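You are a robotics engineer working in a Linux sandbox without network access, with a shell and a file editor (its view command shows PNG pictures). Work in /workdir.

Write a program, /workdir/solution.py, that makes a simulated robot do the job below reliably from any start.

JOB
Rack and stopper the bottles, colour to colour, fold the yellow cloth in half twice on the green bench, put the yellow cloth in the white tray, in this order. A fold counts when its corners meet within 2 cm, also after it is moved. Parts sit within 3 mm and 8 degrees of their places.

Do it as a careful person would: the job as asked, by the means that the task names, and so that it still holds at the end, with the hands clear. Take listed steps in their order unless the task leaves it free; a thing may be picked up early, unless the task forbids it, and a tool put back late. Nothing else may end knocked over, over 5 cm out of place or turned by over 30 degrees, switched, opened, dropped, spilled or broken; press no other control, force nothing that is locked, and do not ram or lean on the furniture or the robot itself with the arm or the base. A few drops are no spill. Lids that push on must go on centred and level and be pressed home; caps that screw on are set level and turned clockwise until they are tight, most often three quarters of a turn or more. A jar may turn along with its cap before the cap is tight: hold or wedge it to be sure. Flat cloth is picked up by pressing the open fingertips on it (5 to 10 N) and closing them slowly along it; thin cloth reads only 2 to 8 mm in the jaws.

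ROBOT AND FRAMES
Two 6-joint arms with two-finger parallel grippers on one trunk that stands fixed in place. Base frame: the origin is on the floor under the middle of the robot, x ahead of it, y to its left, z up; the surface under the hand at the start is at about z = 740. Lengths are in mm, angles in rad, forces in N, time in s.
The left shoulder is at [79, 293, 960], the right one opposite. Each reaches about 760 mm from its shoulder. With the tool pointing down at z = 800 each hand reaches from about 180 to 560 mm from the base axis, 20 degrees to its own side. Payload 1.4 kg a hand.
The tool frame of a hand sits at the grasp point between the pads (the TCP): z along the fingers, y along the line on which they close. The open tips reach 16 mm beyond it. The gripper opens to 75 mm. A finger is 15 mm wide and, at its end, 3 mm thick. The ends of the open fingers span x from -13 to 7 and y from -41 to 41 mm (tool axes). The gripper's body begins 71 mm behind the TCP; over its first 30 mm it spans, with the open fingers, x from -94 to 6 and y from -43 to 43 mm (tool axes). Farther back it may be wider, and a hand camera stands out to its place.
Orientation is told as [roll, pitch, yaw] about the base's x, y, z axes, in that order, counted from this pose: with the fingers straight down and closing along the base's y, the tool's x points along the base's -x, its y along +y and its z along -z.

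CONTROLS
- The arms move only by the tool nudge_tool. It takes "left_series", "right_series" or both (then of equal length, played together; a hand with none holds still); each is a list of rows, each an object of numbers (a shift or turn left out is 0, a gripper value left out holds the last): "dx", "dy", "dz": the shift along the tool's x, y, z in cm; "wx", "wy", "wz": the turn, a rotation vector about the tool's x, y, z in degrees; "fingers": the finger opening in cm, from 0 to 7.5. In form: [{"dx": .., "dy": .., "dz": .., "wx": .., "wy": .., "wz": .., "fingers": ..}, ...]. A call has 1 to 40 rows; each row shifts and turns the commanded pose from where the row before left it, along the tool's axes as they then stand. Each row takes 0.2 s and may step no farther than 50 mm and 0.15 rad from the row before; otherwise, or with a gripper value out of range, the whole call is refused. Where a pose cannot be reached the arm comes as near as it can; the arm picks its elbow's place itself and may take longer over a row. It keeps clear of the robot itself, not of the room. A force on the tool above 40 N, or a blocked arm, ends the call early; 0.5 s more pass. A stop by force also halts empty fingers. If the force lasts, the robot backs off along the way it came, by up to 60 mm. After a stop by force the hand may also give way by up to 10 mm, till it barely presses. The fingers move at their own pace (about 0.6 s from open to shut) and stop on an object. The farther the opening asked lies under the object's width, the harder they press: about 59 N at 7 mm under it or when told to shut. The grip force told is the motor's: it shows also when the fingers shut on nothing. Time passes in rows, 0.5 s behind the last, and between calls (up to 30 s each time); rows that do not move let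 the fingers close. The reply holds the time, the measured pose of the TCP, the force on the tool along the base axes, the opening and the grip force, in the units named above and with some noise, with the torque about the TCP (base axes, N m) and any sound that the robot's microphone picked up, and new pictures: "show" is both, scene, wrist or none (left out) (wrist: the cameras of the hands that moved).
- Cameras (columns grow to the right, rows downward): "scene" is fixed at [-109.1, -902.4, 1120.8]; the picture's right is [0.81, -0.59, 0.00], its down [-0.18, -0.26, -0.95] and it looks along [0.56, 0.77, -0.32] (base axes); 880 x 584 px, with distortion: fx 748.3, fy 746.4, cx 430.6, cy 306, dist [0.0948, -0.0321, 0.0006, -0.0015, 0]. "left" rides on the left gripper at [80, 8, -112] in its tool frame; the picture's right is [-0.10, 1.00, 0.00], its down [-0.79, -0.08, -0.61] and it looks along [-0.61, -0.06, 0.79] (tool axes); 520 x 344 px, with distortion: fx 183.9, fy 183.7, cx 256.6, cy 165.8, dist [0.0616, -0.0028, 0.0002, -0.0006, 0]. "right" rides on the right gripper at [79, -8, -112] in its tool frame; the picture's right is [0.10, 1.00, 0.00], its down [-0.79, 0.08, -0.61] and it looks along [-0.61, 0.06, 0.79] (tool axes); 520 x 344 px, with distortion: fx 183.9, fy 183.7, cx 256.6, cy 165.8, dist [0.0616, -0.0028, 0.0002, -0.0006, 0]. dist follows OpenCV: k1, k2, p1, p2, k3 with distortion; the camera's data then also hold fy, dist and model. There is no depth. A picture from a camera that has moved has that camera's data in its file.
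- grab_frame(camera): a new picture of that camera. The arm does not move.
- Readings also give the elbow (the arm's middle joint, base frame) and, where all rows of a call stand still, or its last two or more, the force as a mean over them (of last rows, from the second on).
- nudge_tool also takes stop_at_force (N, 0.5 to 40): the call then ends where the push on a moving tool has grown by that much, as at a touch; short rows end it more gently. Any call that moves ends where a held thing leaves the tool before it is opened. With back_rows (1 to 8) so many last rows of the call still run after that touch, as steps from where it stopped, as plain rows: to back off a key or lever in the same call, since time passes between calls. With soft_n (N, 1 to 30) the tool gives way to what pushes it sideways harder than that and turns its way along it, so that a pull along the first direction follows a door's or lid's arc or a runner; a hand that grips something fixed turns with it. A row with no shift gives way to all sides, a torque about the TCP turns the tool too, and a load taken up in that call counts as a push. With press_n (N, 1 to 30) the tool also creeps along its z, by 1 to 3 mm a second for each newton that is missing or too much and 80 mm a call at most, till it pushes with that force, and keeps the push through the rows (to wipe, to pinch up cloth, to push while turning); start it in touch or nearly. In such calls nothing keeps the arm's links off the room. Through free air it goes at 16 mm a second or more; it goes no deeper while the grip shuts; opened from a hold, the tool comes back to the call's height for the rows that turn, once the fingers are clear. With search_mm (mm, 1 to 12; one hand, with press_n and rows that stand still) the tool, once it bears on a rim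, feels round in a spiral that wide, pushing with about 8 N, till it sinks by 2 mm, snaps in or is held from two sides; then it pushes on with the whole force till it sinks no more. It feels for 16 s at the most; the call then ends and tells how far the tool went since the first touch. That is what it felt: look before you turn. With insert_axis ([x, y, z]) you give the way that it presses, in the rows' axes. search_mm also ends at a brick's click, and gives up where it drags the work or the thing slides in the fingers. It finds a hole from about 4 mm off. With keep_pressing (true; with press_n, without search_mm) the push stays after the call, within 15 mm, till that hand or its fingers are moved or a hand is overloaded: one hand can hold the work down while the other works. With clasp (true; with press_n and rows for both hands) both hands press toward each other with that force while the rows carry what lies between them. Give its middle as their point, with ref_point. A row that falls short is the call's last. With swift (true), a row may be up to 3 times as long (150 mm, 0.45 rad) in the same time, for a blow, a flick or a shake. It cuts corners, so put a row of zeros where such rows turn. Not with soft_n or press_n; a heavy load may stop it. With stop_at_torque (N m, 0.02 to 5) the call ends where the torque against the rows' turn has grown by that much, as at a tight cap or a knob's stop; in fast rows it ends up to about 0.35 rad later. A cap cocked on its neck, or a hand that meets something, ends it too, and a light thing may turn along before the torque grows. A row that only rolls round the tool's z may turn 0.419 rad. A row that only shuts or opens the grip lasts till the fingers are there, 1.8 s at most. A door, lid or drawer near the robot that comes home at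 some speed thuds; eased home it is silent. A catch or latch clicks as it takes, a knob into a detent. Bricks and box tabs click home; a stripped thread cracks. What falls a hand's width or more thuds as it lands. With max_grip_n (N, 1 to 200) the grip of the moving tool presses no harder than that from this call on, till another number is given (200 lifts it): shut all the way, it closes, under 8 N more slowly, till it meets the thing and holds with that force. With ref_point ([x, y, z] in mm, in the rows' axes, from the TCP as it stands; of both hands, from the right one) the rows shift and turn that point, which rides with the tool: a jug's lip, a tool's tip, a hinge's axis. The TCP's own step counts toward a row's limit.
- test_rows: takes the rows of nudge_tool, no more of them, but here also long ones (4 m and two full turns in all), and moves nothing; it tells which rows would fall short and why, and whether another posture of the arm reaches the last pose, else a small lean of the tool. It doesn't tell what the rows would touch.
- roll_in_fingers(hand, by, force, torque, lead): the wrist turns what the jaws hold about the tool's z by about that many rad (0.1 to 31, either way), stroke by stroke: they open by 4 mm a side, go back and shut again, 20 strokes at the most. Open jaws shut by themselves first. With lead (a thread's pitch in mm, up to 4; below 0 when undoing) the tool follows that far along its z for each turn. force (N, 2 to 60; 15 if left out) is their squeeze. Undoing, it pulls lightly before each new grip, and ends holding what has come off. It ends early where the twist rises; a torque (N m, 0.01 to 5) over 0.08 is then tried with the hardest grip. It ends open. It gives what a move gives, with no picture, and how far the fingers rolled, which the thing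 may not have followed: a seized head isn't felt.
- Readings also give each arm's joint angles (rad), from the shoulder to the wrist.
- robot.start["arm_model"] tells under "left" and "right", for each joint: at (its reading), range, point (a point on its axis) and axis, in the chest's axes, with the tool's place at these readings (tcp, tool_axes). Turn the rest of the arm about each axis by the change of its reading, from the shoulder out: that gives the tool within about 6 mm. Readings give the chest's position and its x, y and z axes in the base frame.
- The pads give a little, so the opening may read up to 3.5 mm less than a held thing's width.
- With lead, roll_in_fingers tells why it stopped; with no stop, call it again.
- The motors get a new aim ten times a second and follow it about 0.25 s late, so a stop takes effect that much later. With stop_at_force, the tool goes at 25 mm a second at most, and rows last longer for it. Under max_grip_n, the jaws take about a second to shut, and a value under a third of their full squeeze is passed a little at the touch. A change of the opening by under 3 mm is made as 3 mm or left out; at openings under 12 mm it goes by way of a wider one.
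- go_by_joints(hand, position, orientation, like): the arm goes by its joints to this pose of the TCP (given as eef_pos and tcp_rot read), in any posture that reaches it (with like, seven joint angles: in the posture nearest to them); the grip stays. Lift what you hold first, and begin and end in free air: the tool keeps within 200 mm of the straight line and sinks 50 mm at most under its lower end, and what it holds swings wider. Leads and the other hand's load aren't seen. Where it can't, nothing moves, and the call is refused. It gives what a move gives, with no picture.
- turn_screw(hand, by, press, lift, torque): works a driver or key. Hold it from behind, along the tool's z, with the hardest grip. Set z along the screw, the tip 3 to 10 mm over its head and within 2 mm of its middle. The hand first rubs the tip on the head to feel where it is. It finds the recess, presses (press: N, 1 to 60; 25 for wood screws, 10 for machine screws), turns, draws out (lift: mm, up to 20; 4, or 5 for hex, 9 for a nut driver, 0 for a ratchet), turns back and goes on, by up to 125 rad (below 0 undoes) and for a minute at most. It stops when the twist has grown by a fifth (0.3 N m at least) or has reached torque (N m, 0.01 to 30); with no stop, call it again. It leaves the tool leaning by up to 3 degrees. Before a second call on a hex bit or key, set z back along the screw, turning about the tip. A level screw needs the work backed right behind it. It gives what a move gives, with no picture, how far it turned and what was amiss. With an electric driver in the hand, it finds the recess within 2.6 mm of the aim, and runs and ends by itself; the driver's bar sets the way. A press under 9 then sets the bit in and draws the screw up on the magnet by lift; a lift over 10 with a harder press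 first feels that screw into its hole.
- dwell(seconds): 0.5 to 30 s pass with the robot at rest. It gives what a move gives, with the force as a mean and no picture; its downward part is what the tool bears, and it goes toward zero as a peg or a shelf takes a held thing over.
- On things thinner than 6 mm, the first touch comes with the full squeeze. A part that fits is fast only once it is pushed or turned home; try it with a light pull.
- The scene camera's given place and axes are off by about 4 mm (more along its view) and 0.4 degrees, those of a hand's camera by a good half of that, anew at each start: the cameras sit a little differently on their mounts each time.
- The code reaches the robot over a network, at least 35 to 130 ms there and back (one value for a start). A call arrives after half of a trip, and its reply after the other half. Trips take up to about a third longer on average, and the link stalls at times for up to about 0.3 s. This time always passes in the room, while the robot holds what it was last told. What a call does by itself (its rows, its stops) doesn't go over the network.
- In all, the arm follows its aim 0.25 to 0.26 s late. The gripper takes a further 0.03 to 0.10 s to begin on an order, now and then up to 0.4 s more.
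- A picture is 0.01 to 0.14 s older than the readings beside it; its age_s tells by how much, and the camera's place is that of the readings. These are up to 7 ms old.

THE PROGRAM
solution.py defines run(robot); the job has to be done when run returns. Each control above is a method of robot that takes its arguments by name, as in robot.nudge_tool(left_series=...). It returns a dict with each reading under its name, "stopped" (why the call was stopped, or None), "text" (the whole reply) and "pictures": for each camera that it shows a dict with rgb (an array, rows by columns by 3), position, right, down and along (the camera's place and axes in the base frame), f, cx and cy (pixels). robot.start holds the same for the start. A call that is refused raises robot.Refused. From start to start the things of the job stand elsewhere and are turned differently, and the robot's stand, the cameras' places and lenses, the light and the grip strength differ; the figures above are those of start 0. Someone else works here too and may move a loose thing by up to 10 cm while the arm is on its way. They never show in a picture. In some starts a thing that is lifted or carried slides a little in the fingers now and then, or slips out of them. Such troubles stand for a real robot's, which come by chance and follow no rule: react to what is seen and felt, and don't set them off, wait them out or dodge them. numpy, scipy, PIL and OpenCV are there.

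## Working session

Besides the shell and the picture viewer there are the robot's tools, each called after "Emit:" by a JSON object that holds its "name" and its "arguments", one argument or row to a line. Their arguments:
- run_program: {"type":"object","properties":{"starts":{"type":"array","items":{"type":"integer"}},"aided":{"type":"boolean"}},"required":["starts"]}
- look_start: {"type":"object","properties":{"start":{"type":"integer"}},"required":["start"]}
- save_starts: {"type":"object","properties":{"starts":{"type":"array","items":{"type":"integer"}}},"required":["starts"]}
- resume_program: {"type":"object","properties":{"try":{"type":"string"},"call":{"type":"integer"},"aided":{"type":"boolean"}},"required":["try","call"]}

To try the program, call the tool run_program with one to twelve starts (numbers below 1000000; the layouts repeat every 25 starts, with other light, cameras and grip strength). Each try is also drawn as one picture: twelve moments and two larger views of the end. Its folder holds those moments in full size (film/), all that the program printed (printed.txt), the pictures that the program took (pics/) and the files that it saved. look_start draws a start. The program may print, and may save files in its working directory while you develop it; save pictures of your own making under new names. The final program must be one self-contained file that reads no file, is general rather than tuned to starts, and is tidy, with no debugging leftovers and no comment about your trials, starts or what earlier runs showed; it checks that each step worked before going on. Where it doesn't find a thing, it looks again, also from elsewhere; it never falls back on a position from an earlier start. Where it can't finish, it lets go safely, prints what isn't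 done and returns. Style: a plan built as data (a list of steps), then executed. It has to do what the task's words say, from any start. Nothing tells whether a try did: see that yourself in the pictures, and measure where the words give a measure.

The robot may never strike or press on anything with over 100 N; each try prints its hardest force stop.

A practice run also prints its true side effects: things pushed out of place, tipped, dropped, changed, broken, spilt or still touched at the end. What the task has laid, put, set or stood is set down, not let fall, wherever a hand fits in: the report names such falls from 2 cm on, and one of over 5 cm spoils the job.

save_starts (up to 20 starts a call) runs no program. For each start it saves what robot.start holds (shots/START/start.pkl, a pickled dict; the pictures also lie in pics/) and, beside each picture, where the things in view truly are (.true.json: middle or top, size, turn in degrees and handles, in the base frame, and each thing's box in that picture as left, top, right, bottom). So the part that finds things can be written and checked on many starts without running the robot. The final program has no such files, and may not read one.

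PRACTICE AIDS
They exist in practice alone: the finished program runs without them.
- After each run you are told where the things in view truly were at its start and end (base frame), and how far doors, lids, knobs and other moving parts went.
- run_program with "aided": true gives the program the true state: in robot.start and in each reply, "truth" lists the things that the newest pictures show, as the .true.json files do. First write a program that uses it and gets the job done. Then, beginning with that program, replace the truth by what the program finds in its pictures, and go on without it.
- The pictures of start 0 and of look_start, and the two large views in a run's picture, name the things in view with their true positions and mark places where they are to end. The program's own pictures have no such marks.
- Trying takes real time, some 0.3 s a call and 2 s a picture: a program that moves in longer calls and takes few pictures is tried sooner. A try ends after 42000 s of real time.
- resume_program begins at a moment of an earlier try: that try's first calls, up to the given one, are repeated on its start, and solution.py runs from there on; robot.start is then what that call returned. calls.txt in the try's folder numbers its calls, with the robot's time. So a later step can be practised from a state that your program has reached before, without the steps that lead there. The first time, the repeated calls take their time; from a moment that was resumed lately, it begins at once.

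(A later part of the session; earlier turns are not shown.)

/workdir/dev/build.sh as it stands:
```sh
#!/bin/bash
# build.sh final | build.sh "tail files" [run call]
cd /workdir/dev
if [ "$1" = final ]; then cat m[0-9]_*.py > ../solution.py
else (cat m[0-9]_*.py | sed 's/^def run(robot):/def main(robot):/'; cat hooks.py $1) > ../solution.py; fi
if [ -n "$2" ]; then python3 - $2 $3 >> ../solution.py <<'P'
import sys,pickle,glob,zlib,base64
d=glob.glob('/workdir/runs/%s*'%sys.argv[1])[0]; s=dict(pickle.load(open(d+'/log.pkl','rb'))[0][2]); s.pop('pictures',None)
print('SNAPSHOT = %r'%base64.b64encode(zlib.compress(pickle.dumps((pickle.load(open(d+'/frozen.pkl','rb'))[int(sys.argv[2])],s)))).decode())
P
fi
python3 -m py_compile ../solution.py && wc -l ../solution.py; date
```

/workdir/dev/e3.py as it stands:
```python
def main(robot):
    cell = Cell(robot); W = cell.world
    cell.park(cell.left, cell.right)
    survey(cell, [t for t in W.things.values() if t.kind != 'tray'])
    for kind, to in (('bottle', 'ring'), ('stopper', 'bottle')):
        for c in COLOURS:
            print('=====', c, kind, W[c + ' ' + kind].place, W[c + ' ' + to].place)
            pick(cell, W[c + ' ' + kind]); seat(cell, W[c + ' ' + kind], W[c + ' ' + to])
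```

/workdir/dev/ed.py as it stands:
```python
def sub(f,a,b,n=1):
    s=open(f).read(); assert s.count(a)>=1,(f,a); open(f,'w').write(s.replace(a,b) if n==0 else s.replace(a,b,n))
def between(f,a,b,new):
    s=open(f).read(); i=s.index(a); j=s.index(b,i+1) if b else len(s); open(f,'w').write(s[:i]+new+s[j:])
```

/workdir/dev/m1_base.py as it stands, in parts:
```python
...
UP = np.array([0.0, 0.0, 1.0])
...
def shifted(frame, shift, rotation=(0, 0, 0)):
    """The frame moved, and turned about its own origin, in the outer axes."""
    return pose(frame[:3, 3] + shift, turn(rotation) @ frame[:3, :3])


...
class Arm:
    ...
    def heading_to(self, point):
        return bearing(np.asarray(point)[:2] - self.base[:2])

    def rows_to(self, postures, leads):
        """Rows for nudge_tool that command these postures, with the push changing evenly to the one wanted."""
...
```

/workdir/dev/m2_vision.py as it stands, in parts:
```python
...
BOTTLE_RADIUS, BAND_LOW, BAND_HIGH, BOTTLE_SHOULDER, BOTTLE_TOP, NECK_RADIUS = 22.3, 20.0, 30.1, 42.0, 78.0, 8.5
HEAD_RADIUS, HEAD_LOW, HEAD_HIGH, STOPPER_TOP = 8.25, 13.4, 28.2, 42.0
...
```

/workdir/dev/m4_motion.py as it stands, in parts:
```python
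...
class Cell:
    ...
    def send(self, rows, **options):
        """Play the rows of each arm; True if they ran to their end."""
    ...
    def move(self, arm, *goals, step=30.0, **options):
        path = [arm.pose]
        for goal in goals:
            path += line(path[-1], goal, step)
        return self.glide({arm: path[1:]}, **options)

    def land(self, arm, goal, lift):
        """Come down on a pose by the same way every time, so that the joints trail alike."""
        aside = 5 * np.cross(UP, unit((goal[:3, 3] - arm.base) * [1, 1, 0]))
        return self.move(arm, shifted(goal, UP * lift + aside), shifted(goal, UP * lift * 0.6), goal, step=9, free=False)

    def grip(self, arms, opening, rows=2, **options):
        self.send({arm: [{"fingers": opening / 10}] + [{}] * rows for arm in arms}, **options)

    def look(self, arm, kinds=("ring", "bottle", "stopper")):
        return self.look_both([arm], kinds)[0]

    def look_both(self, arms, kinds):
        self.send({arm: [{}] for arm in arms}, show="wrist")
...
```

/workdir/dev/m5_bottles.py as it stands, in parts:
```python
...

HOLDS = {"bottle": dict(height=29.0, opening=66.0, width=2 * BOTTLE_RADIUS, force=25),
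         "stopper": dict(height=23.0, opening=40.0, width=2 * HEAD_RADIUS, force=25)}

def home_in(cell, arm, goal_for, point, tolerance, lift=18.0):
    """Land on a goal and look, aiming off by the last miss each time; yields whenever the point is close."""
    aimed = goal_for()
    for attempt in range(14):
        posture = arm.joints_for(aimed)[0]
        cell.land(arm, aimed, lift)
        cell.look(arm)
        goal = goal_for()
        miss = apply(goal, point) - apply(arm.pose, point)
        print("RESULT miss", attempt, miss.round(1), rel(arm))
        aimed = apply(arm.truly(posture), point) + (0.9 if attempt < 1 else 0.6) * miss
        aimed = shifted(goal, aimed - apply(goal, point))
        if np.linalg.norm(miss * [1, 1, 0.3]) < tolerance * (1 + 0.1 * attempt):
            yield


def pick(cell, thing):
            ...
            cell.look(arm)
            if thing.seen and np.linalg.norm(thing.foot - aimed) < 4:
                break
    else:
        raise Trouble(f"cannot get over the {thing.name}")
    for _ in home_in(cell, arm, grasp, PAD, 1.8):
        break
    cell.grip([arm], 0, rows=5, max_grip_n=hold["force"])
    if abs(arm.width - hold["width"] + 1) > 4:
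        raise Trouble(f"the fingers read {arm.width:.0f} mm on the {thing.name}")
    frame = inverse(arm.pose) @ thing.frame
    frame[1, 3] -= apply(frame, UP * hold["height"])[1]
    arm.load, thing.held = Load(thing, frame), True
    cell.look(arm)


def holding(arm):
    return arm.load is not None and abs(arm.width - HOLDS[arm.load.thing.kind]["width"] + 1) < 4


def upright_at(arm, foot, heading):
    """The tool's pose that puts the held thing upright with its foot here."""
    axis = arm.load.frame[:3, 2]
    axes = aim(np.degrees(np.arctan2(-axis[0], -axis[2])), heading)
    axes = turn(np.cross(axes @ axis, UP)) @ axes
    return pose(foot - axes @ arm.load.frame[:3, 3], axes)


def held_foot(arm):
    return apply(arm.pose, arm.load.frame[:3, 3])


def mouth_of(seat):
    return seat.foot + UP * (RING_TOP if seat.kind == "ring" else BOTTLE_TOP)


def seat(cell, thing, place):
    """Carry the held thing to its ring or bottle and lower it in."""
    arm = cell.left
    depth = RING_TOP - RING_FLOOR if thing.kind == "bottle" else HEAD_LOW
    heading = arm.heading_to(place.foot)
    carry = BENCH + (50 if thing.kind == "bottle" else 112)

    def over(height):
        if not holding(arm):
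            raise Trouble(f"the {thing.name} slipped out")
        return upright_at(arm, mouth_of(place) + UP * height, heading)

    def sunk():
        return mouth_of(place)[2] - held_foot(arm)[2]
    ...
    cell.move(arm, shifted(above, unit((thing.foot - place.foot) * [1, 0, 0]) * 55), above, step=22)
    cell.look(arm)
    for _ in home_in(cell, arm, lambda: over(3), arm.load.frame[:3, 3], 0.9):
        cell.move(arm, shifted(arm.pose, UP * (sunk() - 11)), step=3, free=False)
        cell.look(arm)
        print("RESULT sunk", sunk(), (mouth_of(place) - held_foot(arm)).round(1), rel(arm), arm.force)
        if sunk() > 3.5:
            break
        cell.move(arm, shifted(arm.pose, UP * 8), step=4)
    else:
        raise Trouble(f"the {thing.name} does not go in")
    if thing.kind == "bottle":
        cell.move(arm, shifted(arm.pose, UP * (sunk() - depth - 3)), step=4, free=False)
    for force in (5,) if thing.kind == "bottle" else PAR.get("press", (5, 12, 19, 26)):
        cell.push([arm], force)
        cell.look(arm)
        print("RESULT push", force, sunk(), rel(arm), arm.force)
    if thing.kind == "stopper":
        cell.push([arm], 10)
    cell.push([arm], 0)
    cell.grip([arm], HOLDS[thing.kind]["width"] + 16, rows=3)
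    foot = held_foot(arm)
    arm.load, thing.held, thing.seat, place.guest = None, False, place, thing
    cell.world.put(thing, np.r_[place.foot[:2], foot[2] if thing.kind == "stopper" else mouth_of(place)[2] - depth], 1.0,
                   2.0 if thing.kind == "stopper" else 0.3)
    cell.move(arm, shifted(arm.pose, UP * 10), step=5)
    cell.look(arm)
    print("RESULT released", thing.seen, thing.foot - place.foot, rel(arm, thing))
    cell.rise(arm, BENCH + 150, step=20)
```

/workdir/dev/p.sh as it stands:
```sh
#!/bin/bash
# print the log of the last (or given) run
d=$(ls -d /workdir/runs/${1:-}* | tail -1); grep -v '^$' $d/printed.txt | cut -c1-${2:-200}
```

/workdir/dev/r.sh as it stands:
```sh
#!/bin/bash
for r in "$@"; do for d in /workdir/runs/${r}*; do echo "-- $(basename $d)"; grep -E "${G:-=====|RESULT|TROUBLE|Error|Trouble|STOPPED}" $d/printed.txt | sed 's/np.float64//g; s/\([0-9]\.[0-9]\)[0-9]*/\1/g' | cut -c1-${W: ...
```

```bash
cd /workdir; for s in 1 4 3; do echo "--- $s"; dev/p.sh 034_start$s 190 | sed -n '/===== red stopper/,$p' | sed -n '4,32p' | grep -v '^ *File\|^    [a-z]'; done
```

```text
--- 1
   seen .X....XXX.  corr [-0.2 -1.6  1.3] [-0.1 -0.  -0.2] 
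#96 174s move<pick:1081 L[554.  308.4 809.5] t5 w40.3 F[-8.  0.  0.] 
#97 175s look_both<look:954<pick:1082 L[554.1 308.4 809.6] t5 w40.3 F[-6.  0. -1.] 
   seen ......XXX.  corr [-0.3 -1.  -0. ] [0.  0.1 0.1] 
#98 178s move<land:948<home_in:1053 L[549.9 306.5 773.6] t5 w40.3 F[1. 0. 1.] 
#99 179s look_both<look:954<home_in:1054 L[549.9 306.5 773.5] t4 w40.3 F[0. 0. 1.] 
   seen ......XXX.  corr [0.  2.8 0.1] [0.1 0.  0.2] 
RESULT miss 0 [ 3.  -2.5  2.5] 
#100 182s move<land:948<home_in:1053 L[552.  307.  774.8] t4 w40.3 F[-6.  1.  2.] 
#101 183s look_both<look:954<home_in:1054 L[552.  307.  774.8] t4 w40.3 F[-2.  0.  1.] 
   seen ......XXX.  corr [ 0.1  0.2 -0. ] [0. 0. 0.] 
RESULT miss 1 [ 0.8 -0.3  1.2] 
#102 186s grip<pick:1089 L[551.1 306.4 769.7] t4 w19.5 F[3. 1. 1.] 
#103 187s look_both<look:954<pick:1095 L[551.1 306.4 769.7] t4 w19.5 F[3. 1. 1.] foot[553.6 306.4 744.1] 
   seen .......XX.  corr [-0.1  0.3 -0.4] [ 0.  0. -0.] load True [-1.2  0.  25.6] ax [-0. -0.]
#104 188s move<seat:1133 L[549.9 306.2 779.4] t3 w19.5 F[-0.  0. -4.] foot[552.7 306.2 753.9] 
   MOVED blue stopper [555.0, 237.0, 765.0] [555.0, 237.0, 774.0] -90.0 4
   MOVED black stopper [555.0, 381.0, 765.0] [556.0, 380.0, 774.0] -90.0 4
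   MOVED bottle tray [595.0, 309.0, 748.0] [594.0, 308.0, 754.0] -90.0 4
Traceback (most recent call last):
--- 4
   seen .XX..XXXX.  corr [-0.7 -1.1  1.2] [ 0.1  0.  -0.2] 
#94 161s move<pick:1081 L[547.9 250.4 810.1] t5 w40.9 F[-7.  1. -0.] 
#95 162s look_both<look:954<pick:1082 L[547.9 250.5 810.2] t5 w40.9 F[-6. -1.  0.] 
   seen ......XXX.  corr [-0.3 -0.6 -0.1] [0.  0.1 0. ] 
#96 164s move<land:948<home_in:1053 L[544.6 249.7 773.1] t4 w40.9 F[5. 0. 1.] 
#97 165s look_both<look:954<home_in:1054 L[544.3 249.5 772.8] t4 w40.9 F[-2.  0.  0.] 
   seen ......XXX.  corr [0.2 2.1 0. ] [0.  0.  0.3] 
RESULT miss 0 [ 2.7 -1.8  3.3] 
#98 168s move<land:948<home_in:1053 L[549.1 248.7 777.6] t5 w40.9 F[-0.  0.  1.] 
#99 169s look_both<look:954<home_in:1054 L[549.  248.6 777.5] t5 w40.9 F[0. 0. 1.] 
   seen ......XXX.  corr [ 0.3 -0.1 -0. ] [-0. -0. -0.] 
RESULT miss 1 [-2.1  1.3 -1.4] 
#100 172s move<land:948<home_in:1053 L[545.7 251.4 773.7] t4 w40.9 F[2. 0. 1.] 
#101 172s look_both<look:954<home_in:1054 L[545.5 251.4 773.4] t4 w40.9 F[-2.  0.  1.] 
   seen ......XXX.  corr [-0.3 -0.  -0.4] [-0.  0.  0.] 
RESULT miss 2 [ 2.1 -1.6  3. ] 
#102 175s move<land:948<home_in:1053 L[549.6 250.  778.8] t5 w40.9 F[0. 1. 1.] 
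#103 176s look_both<look:954<home_in:1054 L[549.6 249.9 778.8] t5 w40.9 F[2. 1. 2.] 
   seen ......XXX.  corr [0.1 0.1 0.1] [-0.  0. -0.] 
RESULT miss 3 [-2.6 -0.3 -2.9] 
#104 179s move<land:948<home_in:1053 L[546.5 248.9 775. ] t5 w40.9 F[-2. -1.  2.] 
#105 180s look_both<look:954<home_in:1054 L[546.5 248.8 775. ] t5 w40.9 F[-2.  1.  2.] 
   seen ......XXX.  corr [ 0.  -0.3 -0.1] [-0. -0.  0.] 
RESULT miss 4 [0.7 1.2 1.1] 
#106 182s grip<pick:1089 L[545.6 248.3 769.1] t4 w19.2 F[-2.  0.  2.] 
#107 183s look_both<look:954<pick:1095 L[545.6 248.3 769.1] t4 w19.2 F[-3.  0. -0.] foot[547.8 248.1 744. ] 
   seen .......XX.  corr [-0.  -0.6 -0.2] [-0.  0. -0.] load True [-1.  -0.  24.7] ax [-0.1  0. ]
#108 185s move<seat:1133 L[546.2 246.8 779.5] t4 w19.2 F[ 2.  1. -3.] foot[548.9 246.6 754.9] 
   MOVED blue stopper [551.0, 176.0, 765.0] [553.0, 176.0, 774.0] -89.0 5
--- 3
   seen .XX.XXXXX.  corr [-0.5 -1.4  1.1] [-0.1  0.4 -0.1] 
#94 167s move<pick:1081 L[538.5 234.7 812.8] t6 w41.0 F[-6.  0.  1.] 
#95 168s look_both<look:954<pick:1082 L[538.5 234.5 812.9] t6 w41.0 F[-5.  1.  1.] 
   seen .....XXXX.  corr [-0.8 -0.1  0. ] [ 0.  -0.2  0.1] 
#96 171s move<land:948<home_in:1053 L[530.5 236.3 772.3] t4 w41.0 F[ 0. -0.  0.] 
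#97 172s look_both<look:954<home_in:1054 L[529.9 236.4 771.7] t4 w41.0 F[1. 0. 0.] 
   seen ......XXX.  corr [ 0.3  2.4 -0.2] [ 0.1 -0.   0.2] 
RESULT miss 0 [ 4.1 -4.1  4.4] 
#98 174s move<land:948<home_in:1053 L[535.1 233.9 777.2] t4 w41.0 F[ 1. -0.  1.] 
#99 175s look_both<look:954<home_in:1054 L[535.  233.9 777.1] t4 w41.0 F[0. 0. 2.] 
   seen ......XXX.  corr [-0.2 -0.4  0.1] [-0.  0.  0.] 
RESULT miss 1 [-0.4  1.3 -1.3] 
#100 178s grip<pick:1089 L[532.5 233.8 770.5] t4 w19.6 F[-6.  1.  1.] 
Traceback (most recent call last):
<run_path>.Trouble: the fingers read 20 mm on the red stopper
real time 236
```

```bash
cd /workdir; for s in 0 2 6 3; do echo "--- $s"; dev/p.sh 034_start$s 150 | grep -E '=====|grip<pick|MOVED|STOPPED|seat:113[34]|thud|click' ; done
```

```text
--- 0
===== red bottle [638.8  94.3 744.    0. ] [445.4 231.7 740.3   0. ]
#20 39s grip<pick:1089 L[633.3  91.6 773.7] t45 w43.9 F[ 2. -1.  0.] 
#22 41s move<seat:1133 L[630.8  94.2 778.4] t44 w43.9 F[ 6. -3. -4.] foot[635.8  97.  749. ] 
#23 42s move<seat:1134 L[629.7  95.2 813.9] t44 w43.9 F[ 1.  0. -2.] foot[634.4  98.1 784.4] 
===== blue bottle [636.6 236.7 743.7  -0. ] [440.4 160.  740.2  -0. ]
#50 90s grip<pick:1089 L[632.8 239.8 778. ] t30 w44.1 F[1. 1. 1.] 
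#52 92s move<seat:1133 L[630.1 239.9 788.7] t29 w44.1 F[ 1.  0. -2.] foot[633.3 237.1 754.5] 
#53 94s move<seat:1134 L[628.3 240.5 819. ] t28 w44.1 F[-1.  0. -3.] foot[631.1 237.8 784.8] 
===== black bottle [635.5 164.6 743.9  -0. ] [440.9  87.3 739.7   0. ]
#80 140s grip<pick:1089 L[629.6 166.3 775. ] t30 w43.9 F[ 2. -1.  2.] 
#82 143s move<seat:1133 L[630.5 165.9 788.2] t30 w43.9 F[ 4. -0. -2.] foot[636.2 164.8 757.3] 
#83 144s move<seat:1134 L[630.2 166.3 817.6] t29 w43.9 F[-1. -0. -3.] foot[635.7 165.2 786.7] 
===== red stopper [565.  166.7 744.2  -0. ] [443.8 231.1 750.4  -0. ]
#110 189s grip<pick:1089 L[563.  167.6 773.8] t15 w16.0 F[-1.  0.  1.] 
#112 191s move<seat:1133 L[561.7 167.3 785.5] t15 w16.0 F[-0. -0. -2.] foot[564.1 166.9 756. ] 
#113 194s move<seat:1134 L[563.1 167.7 881.9] t15 w16.0 F[-5.  2.  1.] foot[565.4 167.3 852.4] 
===== blue stopper [563.4  95.2 744.1  -0. ] [441.7 159.4 750.4  -0. ]
#149 251s grip<pick:1089 L[562.3  98.6 775.4] t25 w16.0 F[-2.  1.  1.] 
#151 253s move<seat:1133 L[561.7  99.2 787.8] t25 w16.0 F[ 0. -0. -2.] foot[563.9  96.7 756.4] 
#152 255s move<seat:1134 L[561.1  99.3 879.6] t24 w16.0 F[-13.   4.  -2.] foot[563.1  96.9 848.3] 
===== black stopper [565.3 239.9 744.   -0. ] [441.4  87.1 749.9  -0. ]
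#179 296s grip<pick:1089 L[564.  241.7 772.2] t15 w18.1 F[0. 1. 2.] 
#181 298s move<seat:1133 L[560.4 242.1 780.4] t14 w18.1 F[ 1. -0. -4.] foot[561.8 240.9 752.6] 
   MOVED bottle tray [608.0, 169.0, 748.0] [604.0, 170.0, 753.0] -90.0 2
#182 300s move<seat:1134 L[560.9 242.1 876.9] t14 w15.8 F[-11.   1.  -2.] foot[562.2 241.  849.2] 
   MOVED bottle tray [604.0, 170.0, 753.0] [594.0, 178.0, 748.0] -90.0 0
--- 2
===== red bottle [641.6 181.1 744.    0. ] [444.2 330.9 740.1   0. ]
#16 31s grip<pick:1089 L[636.6 177.8 778.4] t35 w43.9 F[-2.  2.  2.] 
#18 34s move<seat:1133 L[634.5 177.8 788.1] t34 w43.9 F[ 2. -0. -2.] foot[639.3 181.2 753.8] 
#19 35s move<seat:1134 L[631.  178.6 820.1] t34 w43.9 F[-6.  2. -2.] foot[635.3 182.2 785.8] 
   MOVED red stopper [568.0, 249.0, 765.0] [560.0, 259.0, 765.0] -95.0 0
   MOVED blue density bottle [638.0, 321.0, 783.0] [634.0, 326.0, 783.0] -94.0 0
   MOVED blue stopper [567.0, 177.0, 765.0] [555.0, 187.0, 765.0] -94.0 0
   MOVED black density bottle [638.0, 249.0, 783.0] [629.0, 254.0, 783.0] -94.0 0
   MOVED black stopper [568.0, 321.0, 765.0] [564.0, 331.0, 765.0] -94.0 0
   MOVED bottle tray [608.0, 249.0, 748.0] [599.0, 257.0, 748.0] -94.0 0
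===== blue bottle [637.3 326.7 743.9   0. ] [445.4 258.3 740.6  -0. ]
#44 80s grip<pick:1089 L[632.7 328.6 778.7] t30 w43.7 F[-1.  1.  2.] 
#46 83s move<seat:1133 L[630.5 327.5 789.2] t29 w43.7 F[-1. -1. -3.] foot[634.8 324.7 754.3] 
#47 84s move<seat:1134 L[629.2 326.8 821.3] t29 w43.7 F[-4.  0. -2.] foot[633.1 324.  786.4] 
===== black bottle [638.1 254.9 743.8  -0. ] [448.1 186.1 740.2   0. ]
#76 136s grip<pick:1089 L[633.4 255.7 779.2] t25 w43.9 F[-3.  1.  0.] 
#78 138s move<seat:1133 L[629.6 255.5 790.6] t25 w43.9 F[ 0.  1. -3.] foot[633.5 255.2 755.2] 
#79 140s move<seat:1134 L[627.  256.  821.5] t24 w43.9 F[-0.  0. -2.] foot[630.5 255.7 786.1] 
===== red stopper [567.8 255.7 743.8   0. ] [444.5 330.2 750.4  -0. ]
#102 179s grip<pick:1089 L[565.4 255.4 767.2] t9 w19.4 F[-3.  1.  1.] 
#104 182s move<seat:1133 L[561.9 256.3 773.6] t8 w19.4 F[-0. -0. -3.] foot[564.6 255.8 750.2] 
   MOVED blue stopper [555.0, 185.0, 765.0] [551.0, 185.0, 770.0] -93.0 3
   MOVED black stopper [564.0, 329.0, 765.0] [559.0, 330.0, 770.0] -93.0 3
   MOVED bottle tray [599.0, 255.0, 748.0] [594.0, 255.0, 752.0] -93.0 3
#105 184s move<seat:1134 L[560.6 256.6 869.3] t8 w18.2 F[-5.  1. -3.] foot[563.1 256.1 845.8] 
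   MOVED blue stopper [551.0, 185.0, 770.0] [571.0, 187.0, 844.0] -84.0 56
   MOVED black stopper [559.0, 330.0, 770.0] [553.0, 326.0, 877.0] -84.0 56
   MOVED bottle tray [594.0, 255.0, 752.0] [575.0, 268.0, 823.0] -82.0 46
   MOVED red density bottle [445.0, 332.0, 789.0] [442.0, 332.0, 790.0] -118.0 5
   MOVED blue stopper [571.0, 187.0, 844.0] [469.0, 267.0, 848.0] -74.0 53
   MOVED black stopper [553.0, 326.0, 877.0] [427.0, 401.0, 881.0] -74.0 53
   MOVED bottle tray [575.0, 268.0, 823.0] [461.0, 348.0, 827.0] -73.0 43
   MOVED red density bottle [442.0, 332.0, 790.0] [440.0, 332.0, 792.0] -118.0 10
   MOVED blue stopper [469.0, 267.0, 848.0] [483.0, 269.0, 836.0] -71.0 49
   MOVED black stopper [427.0, 401.0, 881.0] [435.0, 402.0, 864.0] -71.0 49
   MOVED bottle tray [461.0, 348.0, 827.0] [474.0, 349.0, 814.0] -70.0 39
   MOVED red density bottle [440.0, 332.0, 792.0] [436.0, 331.0, 793.0] -117.0 18
   MOVED blue density bottle [445.0, 260.0, 789.0] [440.0, 259.0, 792.0] -69.0 11
   MOVED blue stopper [483.0, 269.0, 836.0] [476.0, 266.0, 835.0] -71.0 49
   MOVED black stopper [435.0, 402.0, 864.0] [428.0, 399.0, 863.0] -71.0 49
   MOVED bottle tray [474.0, 349.0, 814.0] [468.0, 346.0, 813.0] -70.0 39
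   MOVED blue stopper [476.0, 266.0, 835.0] [478.0, 268.0, 834.0] -71.0 48
   MOVED bottle tray [468.0, 346.0, 813.0] [470.0, 348.0, 812.0] -70.0 38
   MOVED black stopper [430.0, 400.0, 862.0] [428.0, 398.0, 863.0] -71.0 48
   MOVED black stopper [428.0, 400.0, 861.0] [425.0, 398.0, 860.0] -70.0 47
   MOVED bottle tray [469.0, 348.0, 812.0] [466.0, 347.0, 811.0] -70.0 37
   MOVED red density bottle [433.0, 331.0, 794.0] [428.0, 331.0, 792.0] -113.0 39
   MOVED blue stopper [474.0, 266.0, 833.0] [478.0, 266.0, 822.0] -68.0 40
   MOVED black stopper [424.0, 398.0, 860.0] [424.0, 397.0, 846.0] -68.0 40
   MOVED bottle tray [466.0, 347.0, 811.0] [471.0, 346.0, 801.0] -68.0 30
   MOVED blue stopper [478.0, 266.0, 822.0] [480.0, 266.0, 820.0] -67.0 39
   MOVED black stopper [424.0, 397.0, 846.0] [423.0, 396.0, 839.0] -66.0 39
   MOVED bottle tray [471.0, 346.0, 801.0] [473.0, 346.0, 797.0] -66.0 29
   MOVED blue stopper [480.0, 266.0, 820.0] [488.0, 266.0, 817.0] -66.0 37
   MOVED black stopper [423.0, 396.0, 839.0] [430.0, 397.0, 834.0] -66.0 37
   MOVED bottle tray [473.0, 346.0, 797.0] [481.0, 346.0, 793.0] -66.0 27
   MOVED blue stopper [488.0, 266.0, 817.0] [500.0, 267.0, 814.0] -66.0 35
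   MOVED black stopper [430.0, 397.0, 833.0] [443.0, 398.0, 825.0] -66.0 35
   MOVED bottle tray [481.0, 346.0, 793.0] [495.0, 346.0, 788.0] -66.0 25
   MOVED blue stopper [500.0, 267.0, 814.0] [517.0, 269.0, 811.0] -67.0 35
   MOVED black stopper [443.0, 398.0, 825.0] [462.0, 401.0, 811.0] -67.0 35
   MOVED bottle tray [495.0, 346.0, 788.0] [514.0, 346.0, 779.0] -68.0 25
   MOVED bottle rack [440.0, 260.0, 753.0] [429.0, 256.0, 753.0] -85.0 0
   MOVED red density bottle [427.0, 329.0, 791.0] [426.0, 327.0, 789.0] -111.0 1
   MOVED blue density bottle [434.0, 257.0, 793.0] [425.0, 253.0, 793.0] -61.0 20
   MOVED blue stopper [517.0, 269.0, 811.0] [518.0, 270.0, 785.0] -62.0 17
   MOVED black density bottle [444.0, 188.0, 789.0] [440.0, 185.0, 789.0] -99.0 0
   MOVED black stopper [462.0, 401.0, 811.0] [461.0, 402.0, 787.0] -61.0 10
   MOVED bottle tray [514.0, 346.0, 779.0] [523.0, 350.0, 762.0] -68.0 10
===== blue stopper [566.5 253.8 743.6  -0. ] [443.4 255.  750.7  -0. ]
#148 255s grip<pick:1089 L[531.7 269.1 777.3] t5 w14.2 F[-2.  0.  2.] 
   MOVED blue stopper [519.0, 270.0, 785.0] [518.0, 267.0, 783.0] -67.0 17
#150 258s move<seat:1133 L[534.2 268.5 794.2] t6 w14.2 F[ 3. -0. -2.] foot[534.6 268.5 763.8] 
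   MOVED black stopper [465.0, 402.0, 789.0] [466.0, 403.0, 785.0] -62.0 18
#151 260s move<seat:1134 L[531.8 269.  877.3] t6 w14.2 F[-0. -1. -2.] foot[532.1 269.  846.9] 
   MOVED blue density bottle [425.0, 253.0, 793.0] [423.0, 251.0, 794.0] -61.0 25
   MOVED blue stopper [436.0, 261.0, 813.0] [443.0, 293.0, 758.0] -87.0 91
===== black stopper [475.5 415.  752.5  -0. ] [448.4 186.3 750.4   0. ]
#190 322s grip<pick:1089 L[474.2 404.5 789.7] t5 w18.0 F[-1.  0.  2.] 
#192 325s move<seat:1133 L[476.4 404.3 804.5] t5 w15.6 F[-2. -0. -2.] foot[475.9 404.5 776.5] 
   MOVED red stopper [493.0, 336.0, 785.0] [490.0, 335.0, 785.0] -63.0 21
   MOVED bottle tray [524.0, 348.0, 761.0] [521.0, 348.0, 762.0] -68.0 10
#193 327s move<seat:1134 L[476.2 403.5 879.8] t5 w15.6 F[ 0.  0. -3.] foot[475.5 403.6 851.8] 
--- 6
===== red bottle [625.2 229.5 744.    0. ] [445.5 382.6 740.1   0. ]
#14 27s grip<pick:1089 L[621.7 230.6 777.1] t30 w43.9 F[4. 0. 2.] 
#16 30s move<seat:1133 L[616.3 229.8 782.3] t29 w43.9 F[ 1.  1. -2.] foot[618.  226.9 749. ] 
#17 31s move<seat:1134 L[612.5 229.7 817. ] t28 w43.9 F[ 1.  0. -1.] foot[613.7 226.9 783.7] 
===== blue bottle [623.3 373.1 744.1   0. ] [442.1 311.4 740.2  -0. ]
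#40 74s grip<pick:1089 L[618.4 373.8 775.8] t30 w43.9 F[3. 1. 1.] 
#42 77s move<seat:1133 L[617.1 373.3 788.2] t29 w43.9 F[-1. -0. -1.] foot[620.3 370.7 756.6] 
#43 78s move<seat:1134 L[615.4 372.8 818.9] t29 w43.9 F[-3. -1. -2.] foot[618.2 370.1 787.2] 
===== black bottle [621.7 300.7 744.   -0. ] [440.1 239.1 739.9   0. ]
#72 130s grip<pick:1089 L[616.7 300.7 776.9] t24 w43.9 F[-4.  0.  2.] 
#74 132s move<seat:1133 L[616.5 300.  789.9] t24 w43.9 F[ 8.  0. -2.] foot[621.1 300.2 757. ] 
#75 134s move<seat:1134 L[615.9 300.1 818.8] t23 w43.9 F[ 1.  0. -2.] foot[620.4 300.3 785.9] 
===== red stopper [551.3 302.1 744.1  -0. ] [445.2 383.  750.2  -0. ]
#102 179s grip<pick:1089 L[548.6 302.7 771.9] t10 w15.8 F[-1.  0.  2.] 
#104 181s move<seat:1133 L[546.6 302.4 786.8] t10 w15.8 F[ 4.  1. -2.] foot[549.1 302.5 758.9] 
#105 184s move<seat:1134 L[544.1 302.8 876.6] t9 w15.8 F[-12.   0.  -1.] foot[546.3 302.9 848.8] 
===== blue stopper [548.6 230.9 743.7   0. ] [441.9 311.4 750.3  -0. ]
#153 259s grip<pick:1089 L[546.2 232.3 769.6] t10 w19.4 F[-3.  1.  1.] 
#155 262s move<seat:1133 L[550.5 232.9 780.7] t11 w18.4 F[ 4.  0. -2.] foot[553.7 231.9 755. ] 
   MOVED black stopper [553.0, 377.0, 765.0] [528.0, 374.0, 768.0] -75.0 3
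   MOVED bottle tray [593.0, 305.0, 748.0] [583.0, 312.0, 755.0] -77.0 3
#156 264s move<seat:1134 L[550.6 234.7 878.9] t10 w16.2 F[-10.   1.  -2.] foot[553.8 233.9 853.1] 
   MOVED black stopper [528.0, 374.0, 768.0] [529.0, 374.0, 765.0] -74.0 0
   MOVED bottle tray [583.0, 312.0, 755.0] [584.0, 314.0, 748.0] -76.0 0
===== black stopper [530.7 374.  740.6  -0. ] [440.8 238.5 750.5   0. ]
#194 323s grip<pick:1089 L[525.9 373.7 769.1] t5 w19.4 F[-3.  0.  2.] 
#196 326s move<seat:1133 L[525.5 373.7 782.7] t5 w15.8 F[-1. -1. -2.] foot[527.4 372.3 756.7] 
#197 328s move<seat:1134 L[524.6 373.3 879.8] t5 w15.8 F[-6. -1. -2.] foot[526.6 372.  853.8] 
--- 3
===== red bottle [640.6 127.3 744.    0. ] [448.  281.2 740.1  -0. ]
#14 30s grip<pick:1089 L[639.  128.7 779.6] t40 w43.9 F[ 1. -0.  1.] 
#16 32s move<seat:1133 L[634.7 130.  785.2] t39 w43.9 F[ 2. -1. -3.] foot[639.8 133.2 749.6] 
#17 34s move<seat:1134 L[631.2 131.  821.2] t39 w43.9 F[-8.  4. -2.] foot[635.9 134.3 785.6] 
   MOVED red stopper [566.0, 198.0, 765.0] [533.0, 236.0, 765.0] -98.0 10
   MOVED blue density bottle [631.0, 275.0, 783.0] [614.0, 296.0, 783.0] -98.0 0
   MOVED blue stopper [571.0, 126.0, 765.0] [526.0, 162.0, 765.0] -98.0 0
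   MOVED black density bottle [636.0, 203.0, 783.0] [604.0, 224.0, 783.0] -98.0 0
   MOVED black stopper [561.0, 270.0, 765.0] [544.0, 305.0, 765.0] -98.0 0
   MOVED bottle tray [606.0, 201.0, 748.0] [574.0, 228.0, 748.0] -98.0 0
===== blue bottle [631.2 276.4 743.6  -0. ] [444.1 209.2 740.3   0. ]
#44 84s grip<pick:1089 L[609.3 299.1 779.1] t25 w44.0 F[-2.  1.  2.] 
#46 86s move<seat:1133 L[604.7 298.7 787.1] t24 w44.0 F[ 0.  0. -3.] foot[606.3 296.4 753.2] 
#47 88s move<seat:1134 L[604.3 299.3 824.2] t24 w44.0 F[ 1.  1. -2.] foot[605.7 297.2 790.3] 
===== black bottle [604.5 224.6 744.3  -0. ] [445.8 136.7 739.7  -0. ]
#72 132s grip<pick:1089 L[600.1 225.8 776.8] t19 w44.0 F[-2.  2.  0.] 
#74 134s move<seat:1133 L[596.8 225.8 786.2] t19 w44.0 F[ 0.  1. -3.] foot[600.2 225.4 753.8] 
#75 136s move<seat:1134 L[595.7 225.8 821.6] t18 w44.0 F[ 7. -1. -2.] foot[598.9 225.4 789.1] 
===== red stopper [534.5 234.3 744.    0. ] [444.8 282.  750.2   0. ]
#100 178s grip<pick:1089 L[532.5 233.8 770.5] t4 w19.6 F[-6.  1.  1.] 
```

```bash
cd /workdir; for s in 1 2 3 4 6; do echo "--- $s"; grep -E 'RESULT (miss|sunk|push|rel).*TRUE' runs/034_start$s/printed.txt | sed 's/RESULT //; s/\([0-9]\.[0-9]\)[0-9]*/\1/g; s/  */ /g' | grep -v 'push 5\|released' | head -${N:-22}; done
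```

```text
--- 1
miss 0 [ 3.3 -0.5 2.4] TRUE [ 3. -1. 1.] tilt 1
miss 1 [ 0.8 -0.2 -0. ] TRUE [ 0. 0. -2.] tilt 1
sunk 12.3 [ 1.3 0.3 12.4] TRUE [ 1. 0. 14.] tilt 0 [0.1 0.8 1.2]
miss 0 [ 3.2 -0.1 3.3] TRUE [2. 0. 2.] tilt 1
miss 1 [ 0.8 -0.9 1.5] TRUE [ 0. -1. 0.] tilt 1
miss 2 [-0.2 -0.1 -0.3] TRUE [-1. 0. -2.] tilt 1
sunk 14.2 [ 1.2 0.3 14.3] TRUE [ 0. 0. 16.] tilt 1 [0.7 0.7 1.9]
miss 0 [2.9 0.1 3.7] TRUE [2. 1. 2.] tilt 1
miss 1 [ 0.9 -0. 1.3] TRUE [0. 0. 0.] tilt 1
sunk 14.5 [ 1.4 0.3 14.5] TRUE [ 0. 0. 16.] tilt 1 [0.1 0.1 2.6]
--- 2
miss 0 [ 1.9 -0.6 2.9] TRUE [1. 0. 1.] tilt 1
miss 1 [ 0.5 -0.3 0.1] TRUE [ 0. 0. -2.] tilt 1
sunk 13.0 [ 1. 0.1 13.1] TRUE [ 0. 0. 14.] tilt 1 [0.6 1.6 0.8]
miss 0 [3.4 0.8 3. ] TRUE [3. 1. 1.] tilt 1
miss 1 [-0.7 -1.4 -0.2] TRUE [-1. -1. -2.] tilt 0
miss 2 [ 0.1 1.1 -0.5] TRUE [-1. 1. -2.] tilt 1
miss 3 [-0.4 -0.3 0.4] TRUE [-1. 0. -1.] tilt 1
sunk 12.6 [ 1. 0.1 12.7] TRUE [ 0. 0. 14.] tilt 1 [0.7 0.6 1.6]
miss 0 [0.2 1. 0.8] TRUE [ 0. 1. -1.] tilt 0
miss 1 [-0.8 -0.2 1.1] TRUE [-1. 0. -1.] tilt 0
sunk 13.3 [ 0.6 -0.4 13.4] TRUE [ 0. 0. 14.] tilt 0 [-0.3 0.7 1.4]
miss 0 [-8.7 -2.4 -3.4] TRUE [-19. -4. 3.] tilt 49
miss 1 [-2.2 0.5 -2.9] TRUE [-16. -2. 5.] tilt 48
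miss 2 [-4.3 -1.3 -1.4] TRUE [-18. -3. 6.] tilt 47
miss 3 [-2.6 0.5 -2.6] TRUE [-16. -1. 5.] tilt 48
miss 4 [-2.9 -0.4 -1.4] TRUE [-17. -2. 6.] tilt 47
miss 5 [-3.4 -1. -0.5] TRUE [-18. -3. 7.] tilt 47
miss 6 [-2.4 -1. -0.7] TRUE [-17. -3. 7.] tilt 47
miss 7 [0.3 0.6 0.2] TRUE [-16. -1. 9.] tilt 47
sunk 10.3 [-1.9 1.4 10.3] TRUE [-23. 0. 20.] tilt 40 [0.1 1. 1.7]
push 12 19.8 TRUE [-32. -1. 28.] tilt 37 [0.2 0.8 9.1]
push 19 26.9 TRUE [-45. -3. 34.] tilt 35 [ 0.9 1.3 14.1]
--- 3
miss 0 [ 1.5 -1.5 2.7] TRUE [ 1. -1. 1.] tilt 1
miss 1 [-0.9 0.8 0.7] TRUE [ 0. 1. -1.] tilt 1
miss 2 [ 0.3 -0.4 -0.3] TRUE [ 0. -1. -2.] tilt 1
sunk 12.4 [-0.1 -0.3 12.4] TRUE [ 0. 0. 14.] tilt 2 [1.6 0.4 1.6]
miss 0 [ 2.7 -0.1 3.4] TRUE [2. 0. 1.] tilt 0
miss 1 [ 0.4 0.5 -0.4] TRUE [ 0. 0. -2.] tilt 0
sunk 12.2 [ 1.3 0.3 12.2] TRUE [ 1. 0. 13.] tilt 0 [1.2 1. 1.3]
miss 0 [ 3.1 -1.3 3. ] TRUE [ 3. -1. 1.] tilt 1
miss 1 [-0.2 0.3 -1.5] TRUE [-1. 1. -3.] tilt 1
sunk 13.1 [ 0.9 -0. 13.1] TRUE [ 1. 0. 15.] tilt 1 [0.8 0.3 1. ]
--- 4
miss 0 [ 2.2 -1.7 0.6] TRUE [ 2. -2. -1.] tilt 1
miss 1 [-0.3 0.6 0.8] TRUE [-1. 0. -1.] tilt 1
sunk 11.8 [ 0.1 0.9 11.9] TRUE [ 0. 1. 13.] tilt 1 [1.5 0.9 1. ]
miss 0 [1.9 1.1 4.2] TRUE [2. 1. 2.] tilt 1
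miss 1 [ 1.8 -0.3 1. ] TRUE [ 1. 0. -1.] tilt 1
miss 2 [-0.4 -0.7 -0.1] TRUE [-1. -1. -2.] tilt 1
sunk 12.1 [ 0.8 -0.7 12.1] TRUE [ 0. -1. 14.] tilt 1 [0. 0.4 4.1]
miss 0 [2.7 0.2 4. ] TRUE [2. 0. 2.] tilt 1
miss 1 [ 1.4 -0.6 -0. ] TRUE [ 1. 0. -2.] tilt 1
miss 2 [-0.8 -1. 0.8] TRUE [-1. -1. -1.] tilt 1
miss 3 [0.8 0. 0.2] TRUE [ 1. 0. -2.] tilt 1
sunk 12.6 [ 1.1 0.2 12.6] TRUE [ 1. 1. 14.] tilt 1 [0.7 0.4 5. ]
--- 6
miss 0 [ 1.1 -0.5 -0.4] TRUE [ 1. 0. -3.] tilt 0
miss 1 [-0. 0.3 0.9] TRUE [ 0. 0. -1.] tilt 0
sunk 10.8 [-0. 0.9 10.9] TRUE [ 0. 1. 11.] tilt 0 [-0.5 0.5 1.9]
miss 0 [3.3 0.6 2.4] TRUE [3. 1. 0.] tilt 1
miss 1 [-1.7 0. -0.1] TRUE [-2. 0. -2.] tilt 1
miss 2 [0.7 1. 1.3] TRUE [ 1. 1. -1.] tilt 1
miss 3 [0.6 0.2 0.2] TRUE [ 1. 0. -2.] tilt 1
sunk 11.8 [ 0.2 0.5 11.8] TRUE [ 1. 1. 12.] tilt 1 [1.3 1.6 0.9]
miss 0 [ 2.4 -1. 4.2] TRUE [1. 0. 3.] tilt 1
miss 1 [0.6 1. 0.1] TRUE [-1. 2. -1.] tilt 1
miss 2 [-0.8 0.3 0.7] TRUE [-2. 1. 0.] tilt 1
sunk 14.1 [ 1. 0.3 14.1] TRUE [ 0. 1. 16.] tilt 2 [-0.3 0.5 2. ]
miss 0 [ 1.7 -2.7 1.6] TRUE [ 2. -2. -1.] tilt 0
miss 1 [ 0.8 -0.2 -0.6] TRUE [ 1. 0. -3.] tilt 0
sunk -0.4 [ 2. -0.2 -0.5] TRUE [2. 0. 0.] tilt 1 [0.8 1.5 8. ]
miss 2 [0.7 0.4 0.7] TRUE [ 0. 1. -1.] tilt 0
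sunk -0.3 [ 1. 0.4 -0.4] TRUE [2. 1. 0.] tilt 0 [ 1.5 -0.1 8.8]
miss 3 [ 0.6 -0.4 -0.8] TRUE [ 1. 0. -3.] tilt 0
sunk -0.4 [ 1.9 -0.2 -0.4] TRUE [3. 0. 0.] tilt 0 [ 1.6 0.4 10.1]
miss 4 [-0.1 -1.4 1. ] TRUE [ 1. -1. -1.] tilt 0
miss 5 [ 0. -0.1 0.4] TRUE [ 0. 0. -2.] tilt 0
sunk 6.3 [-0.4 0.1 6.4] TRUE [1. 0. 7.] tilt 0 [1.1 0.1 4.4]
```

```bash
cd /workdir/dev; python3 - <<'E'
from ed import *
between('m4_motion.py','        return self.move(arm, shifted(goal, UP * lift + aside)','    def grip(','''        self.move(arm, shifted(goal, UP * lift + aside), shifted(goal, UP * lift * 0.6), goal, step=9, free=False)
        self.steady(arm)

    def steady(self, arm):
        """Take the strain off the joints, so that they do not creep on."""
        arm.lead = arm.lag.mean(0)
        self.send({arm: arm.rows_to([arm.q], [arm.lead])})

''')
f='m5_bottles.py'
sub(f,'''HOLDS = {"bottle": dict(height=29.0, opening=66.0, width=2 * BOTTLE_RADIUS, force=25),
         "stopper": dict(height=23.0, opening=40.0, width=2 * HEAD_RADIUS, force=25)}''','''HOLDS = {"bottle": dict(height=29.0, opening=66.0, width=2 * BOTTLE_RADIUS, force=30),
         "stopper": dict(height=25.0, opening=40.0, width=2 * HEAD_RADIUS, force=50)}''')
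sub(f,"    aimed = goal_for()\n","    aimed = shifted(goal_for(), UP * 3)\n")
sub(f,'''    if abs(arm.width - hold["width"] + 1) > 4:''','''    if not fits(arm, thing):''')
sub(f,'''    return arm.load is not None and abs(arm.width - HOLDS[arm.load.thing.kind]["width"] + 1) < 4
''','''    return arm.load is not None and fits(arm, arm.load.thing)


def fits(arm, thing):
    """Whether the fingers' opening is that of a good hold on the thing."""
    return -4 < arm.width - HOLDS[thing.kind]["width"] < 0.8
''')
sub(f,'(50 if thing.kind == "bottle" else 112)','(64 if thing.kind == "bottle" else 112)')
sub(f,'''upright_at(arm, mouth_of(place) + UP * height, heading)''','''upright_at(arm, mouth_of(place) + bias + UP * height, heading)''')
sub(f,'''    heading = arm.heading_to(place.foot)
''','''    heading, bias = arm.heading_to(place.foot), np.zeros(3)
''')
sub(f,'''        cell.move(arm, shifted(arm.pose, UP * 8), step=4)
''','''        bias[:2] += 0.4 * np.clip(mouth_of(place) - held_foot(arm), -2, 2)[:2]
        cell.move(arm, shifted(arm.pose, UP * 8), step=4)
''')
sub(f,'(5, 12, 19, 26)','(8, 17, 27)')
sub(f,'''    cell.grip([arm], HOLDS[thing.kind]["width"] + 16, rows=3)''','''    cell.steady(arm)
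    cell.grip([arm], HOLDS[thing.kind]["width"] + 16, rows=3)''')
E
./build.sh e3.py
```

```text
1530 ../solution.py
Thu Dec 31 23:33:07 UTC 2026
```

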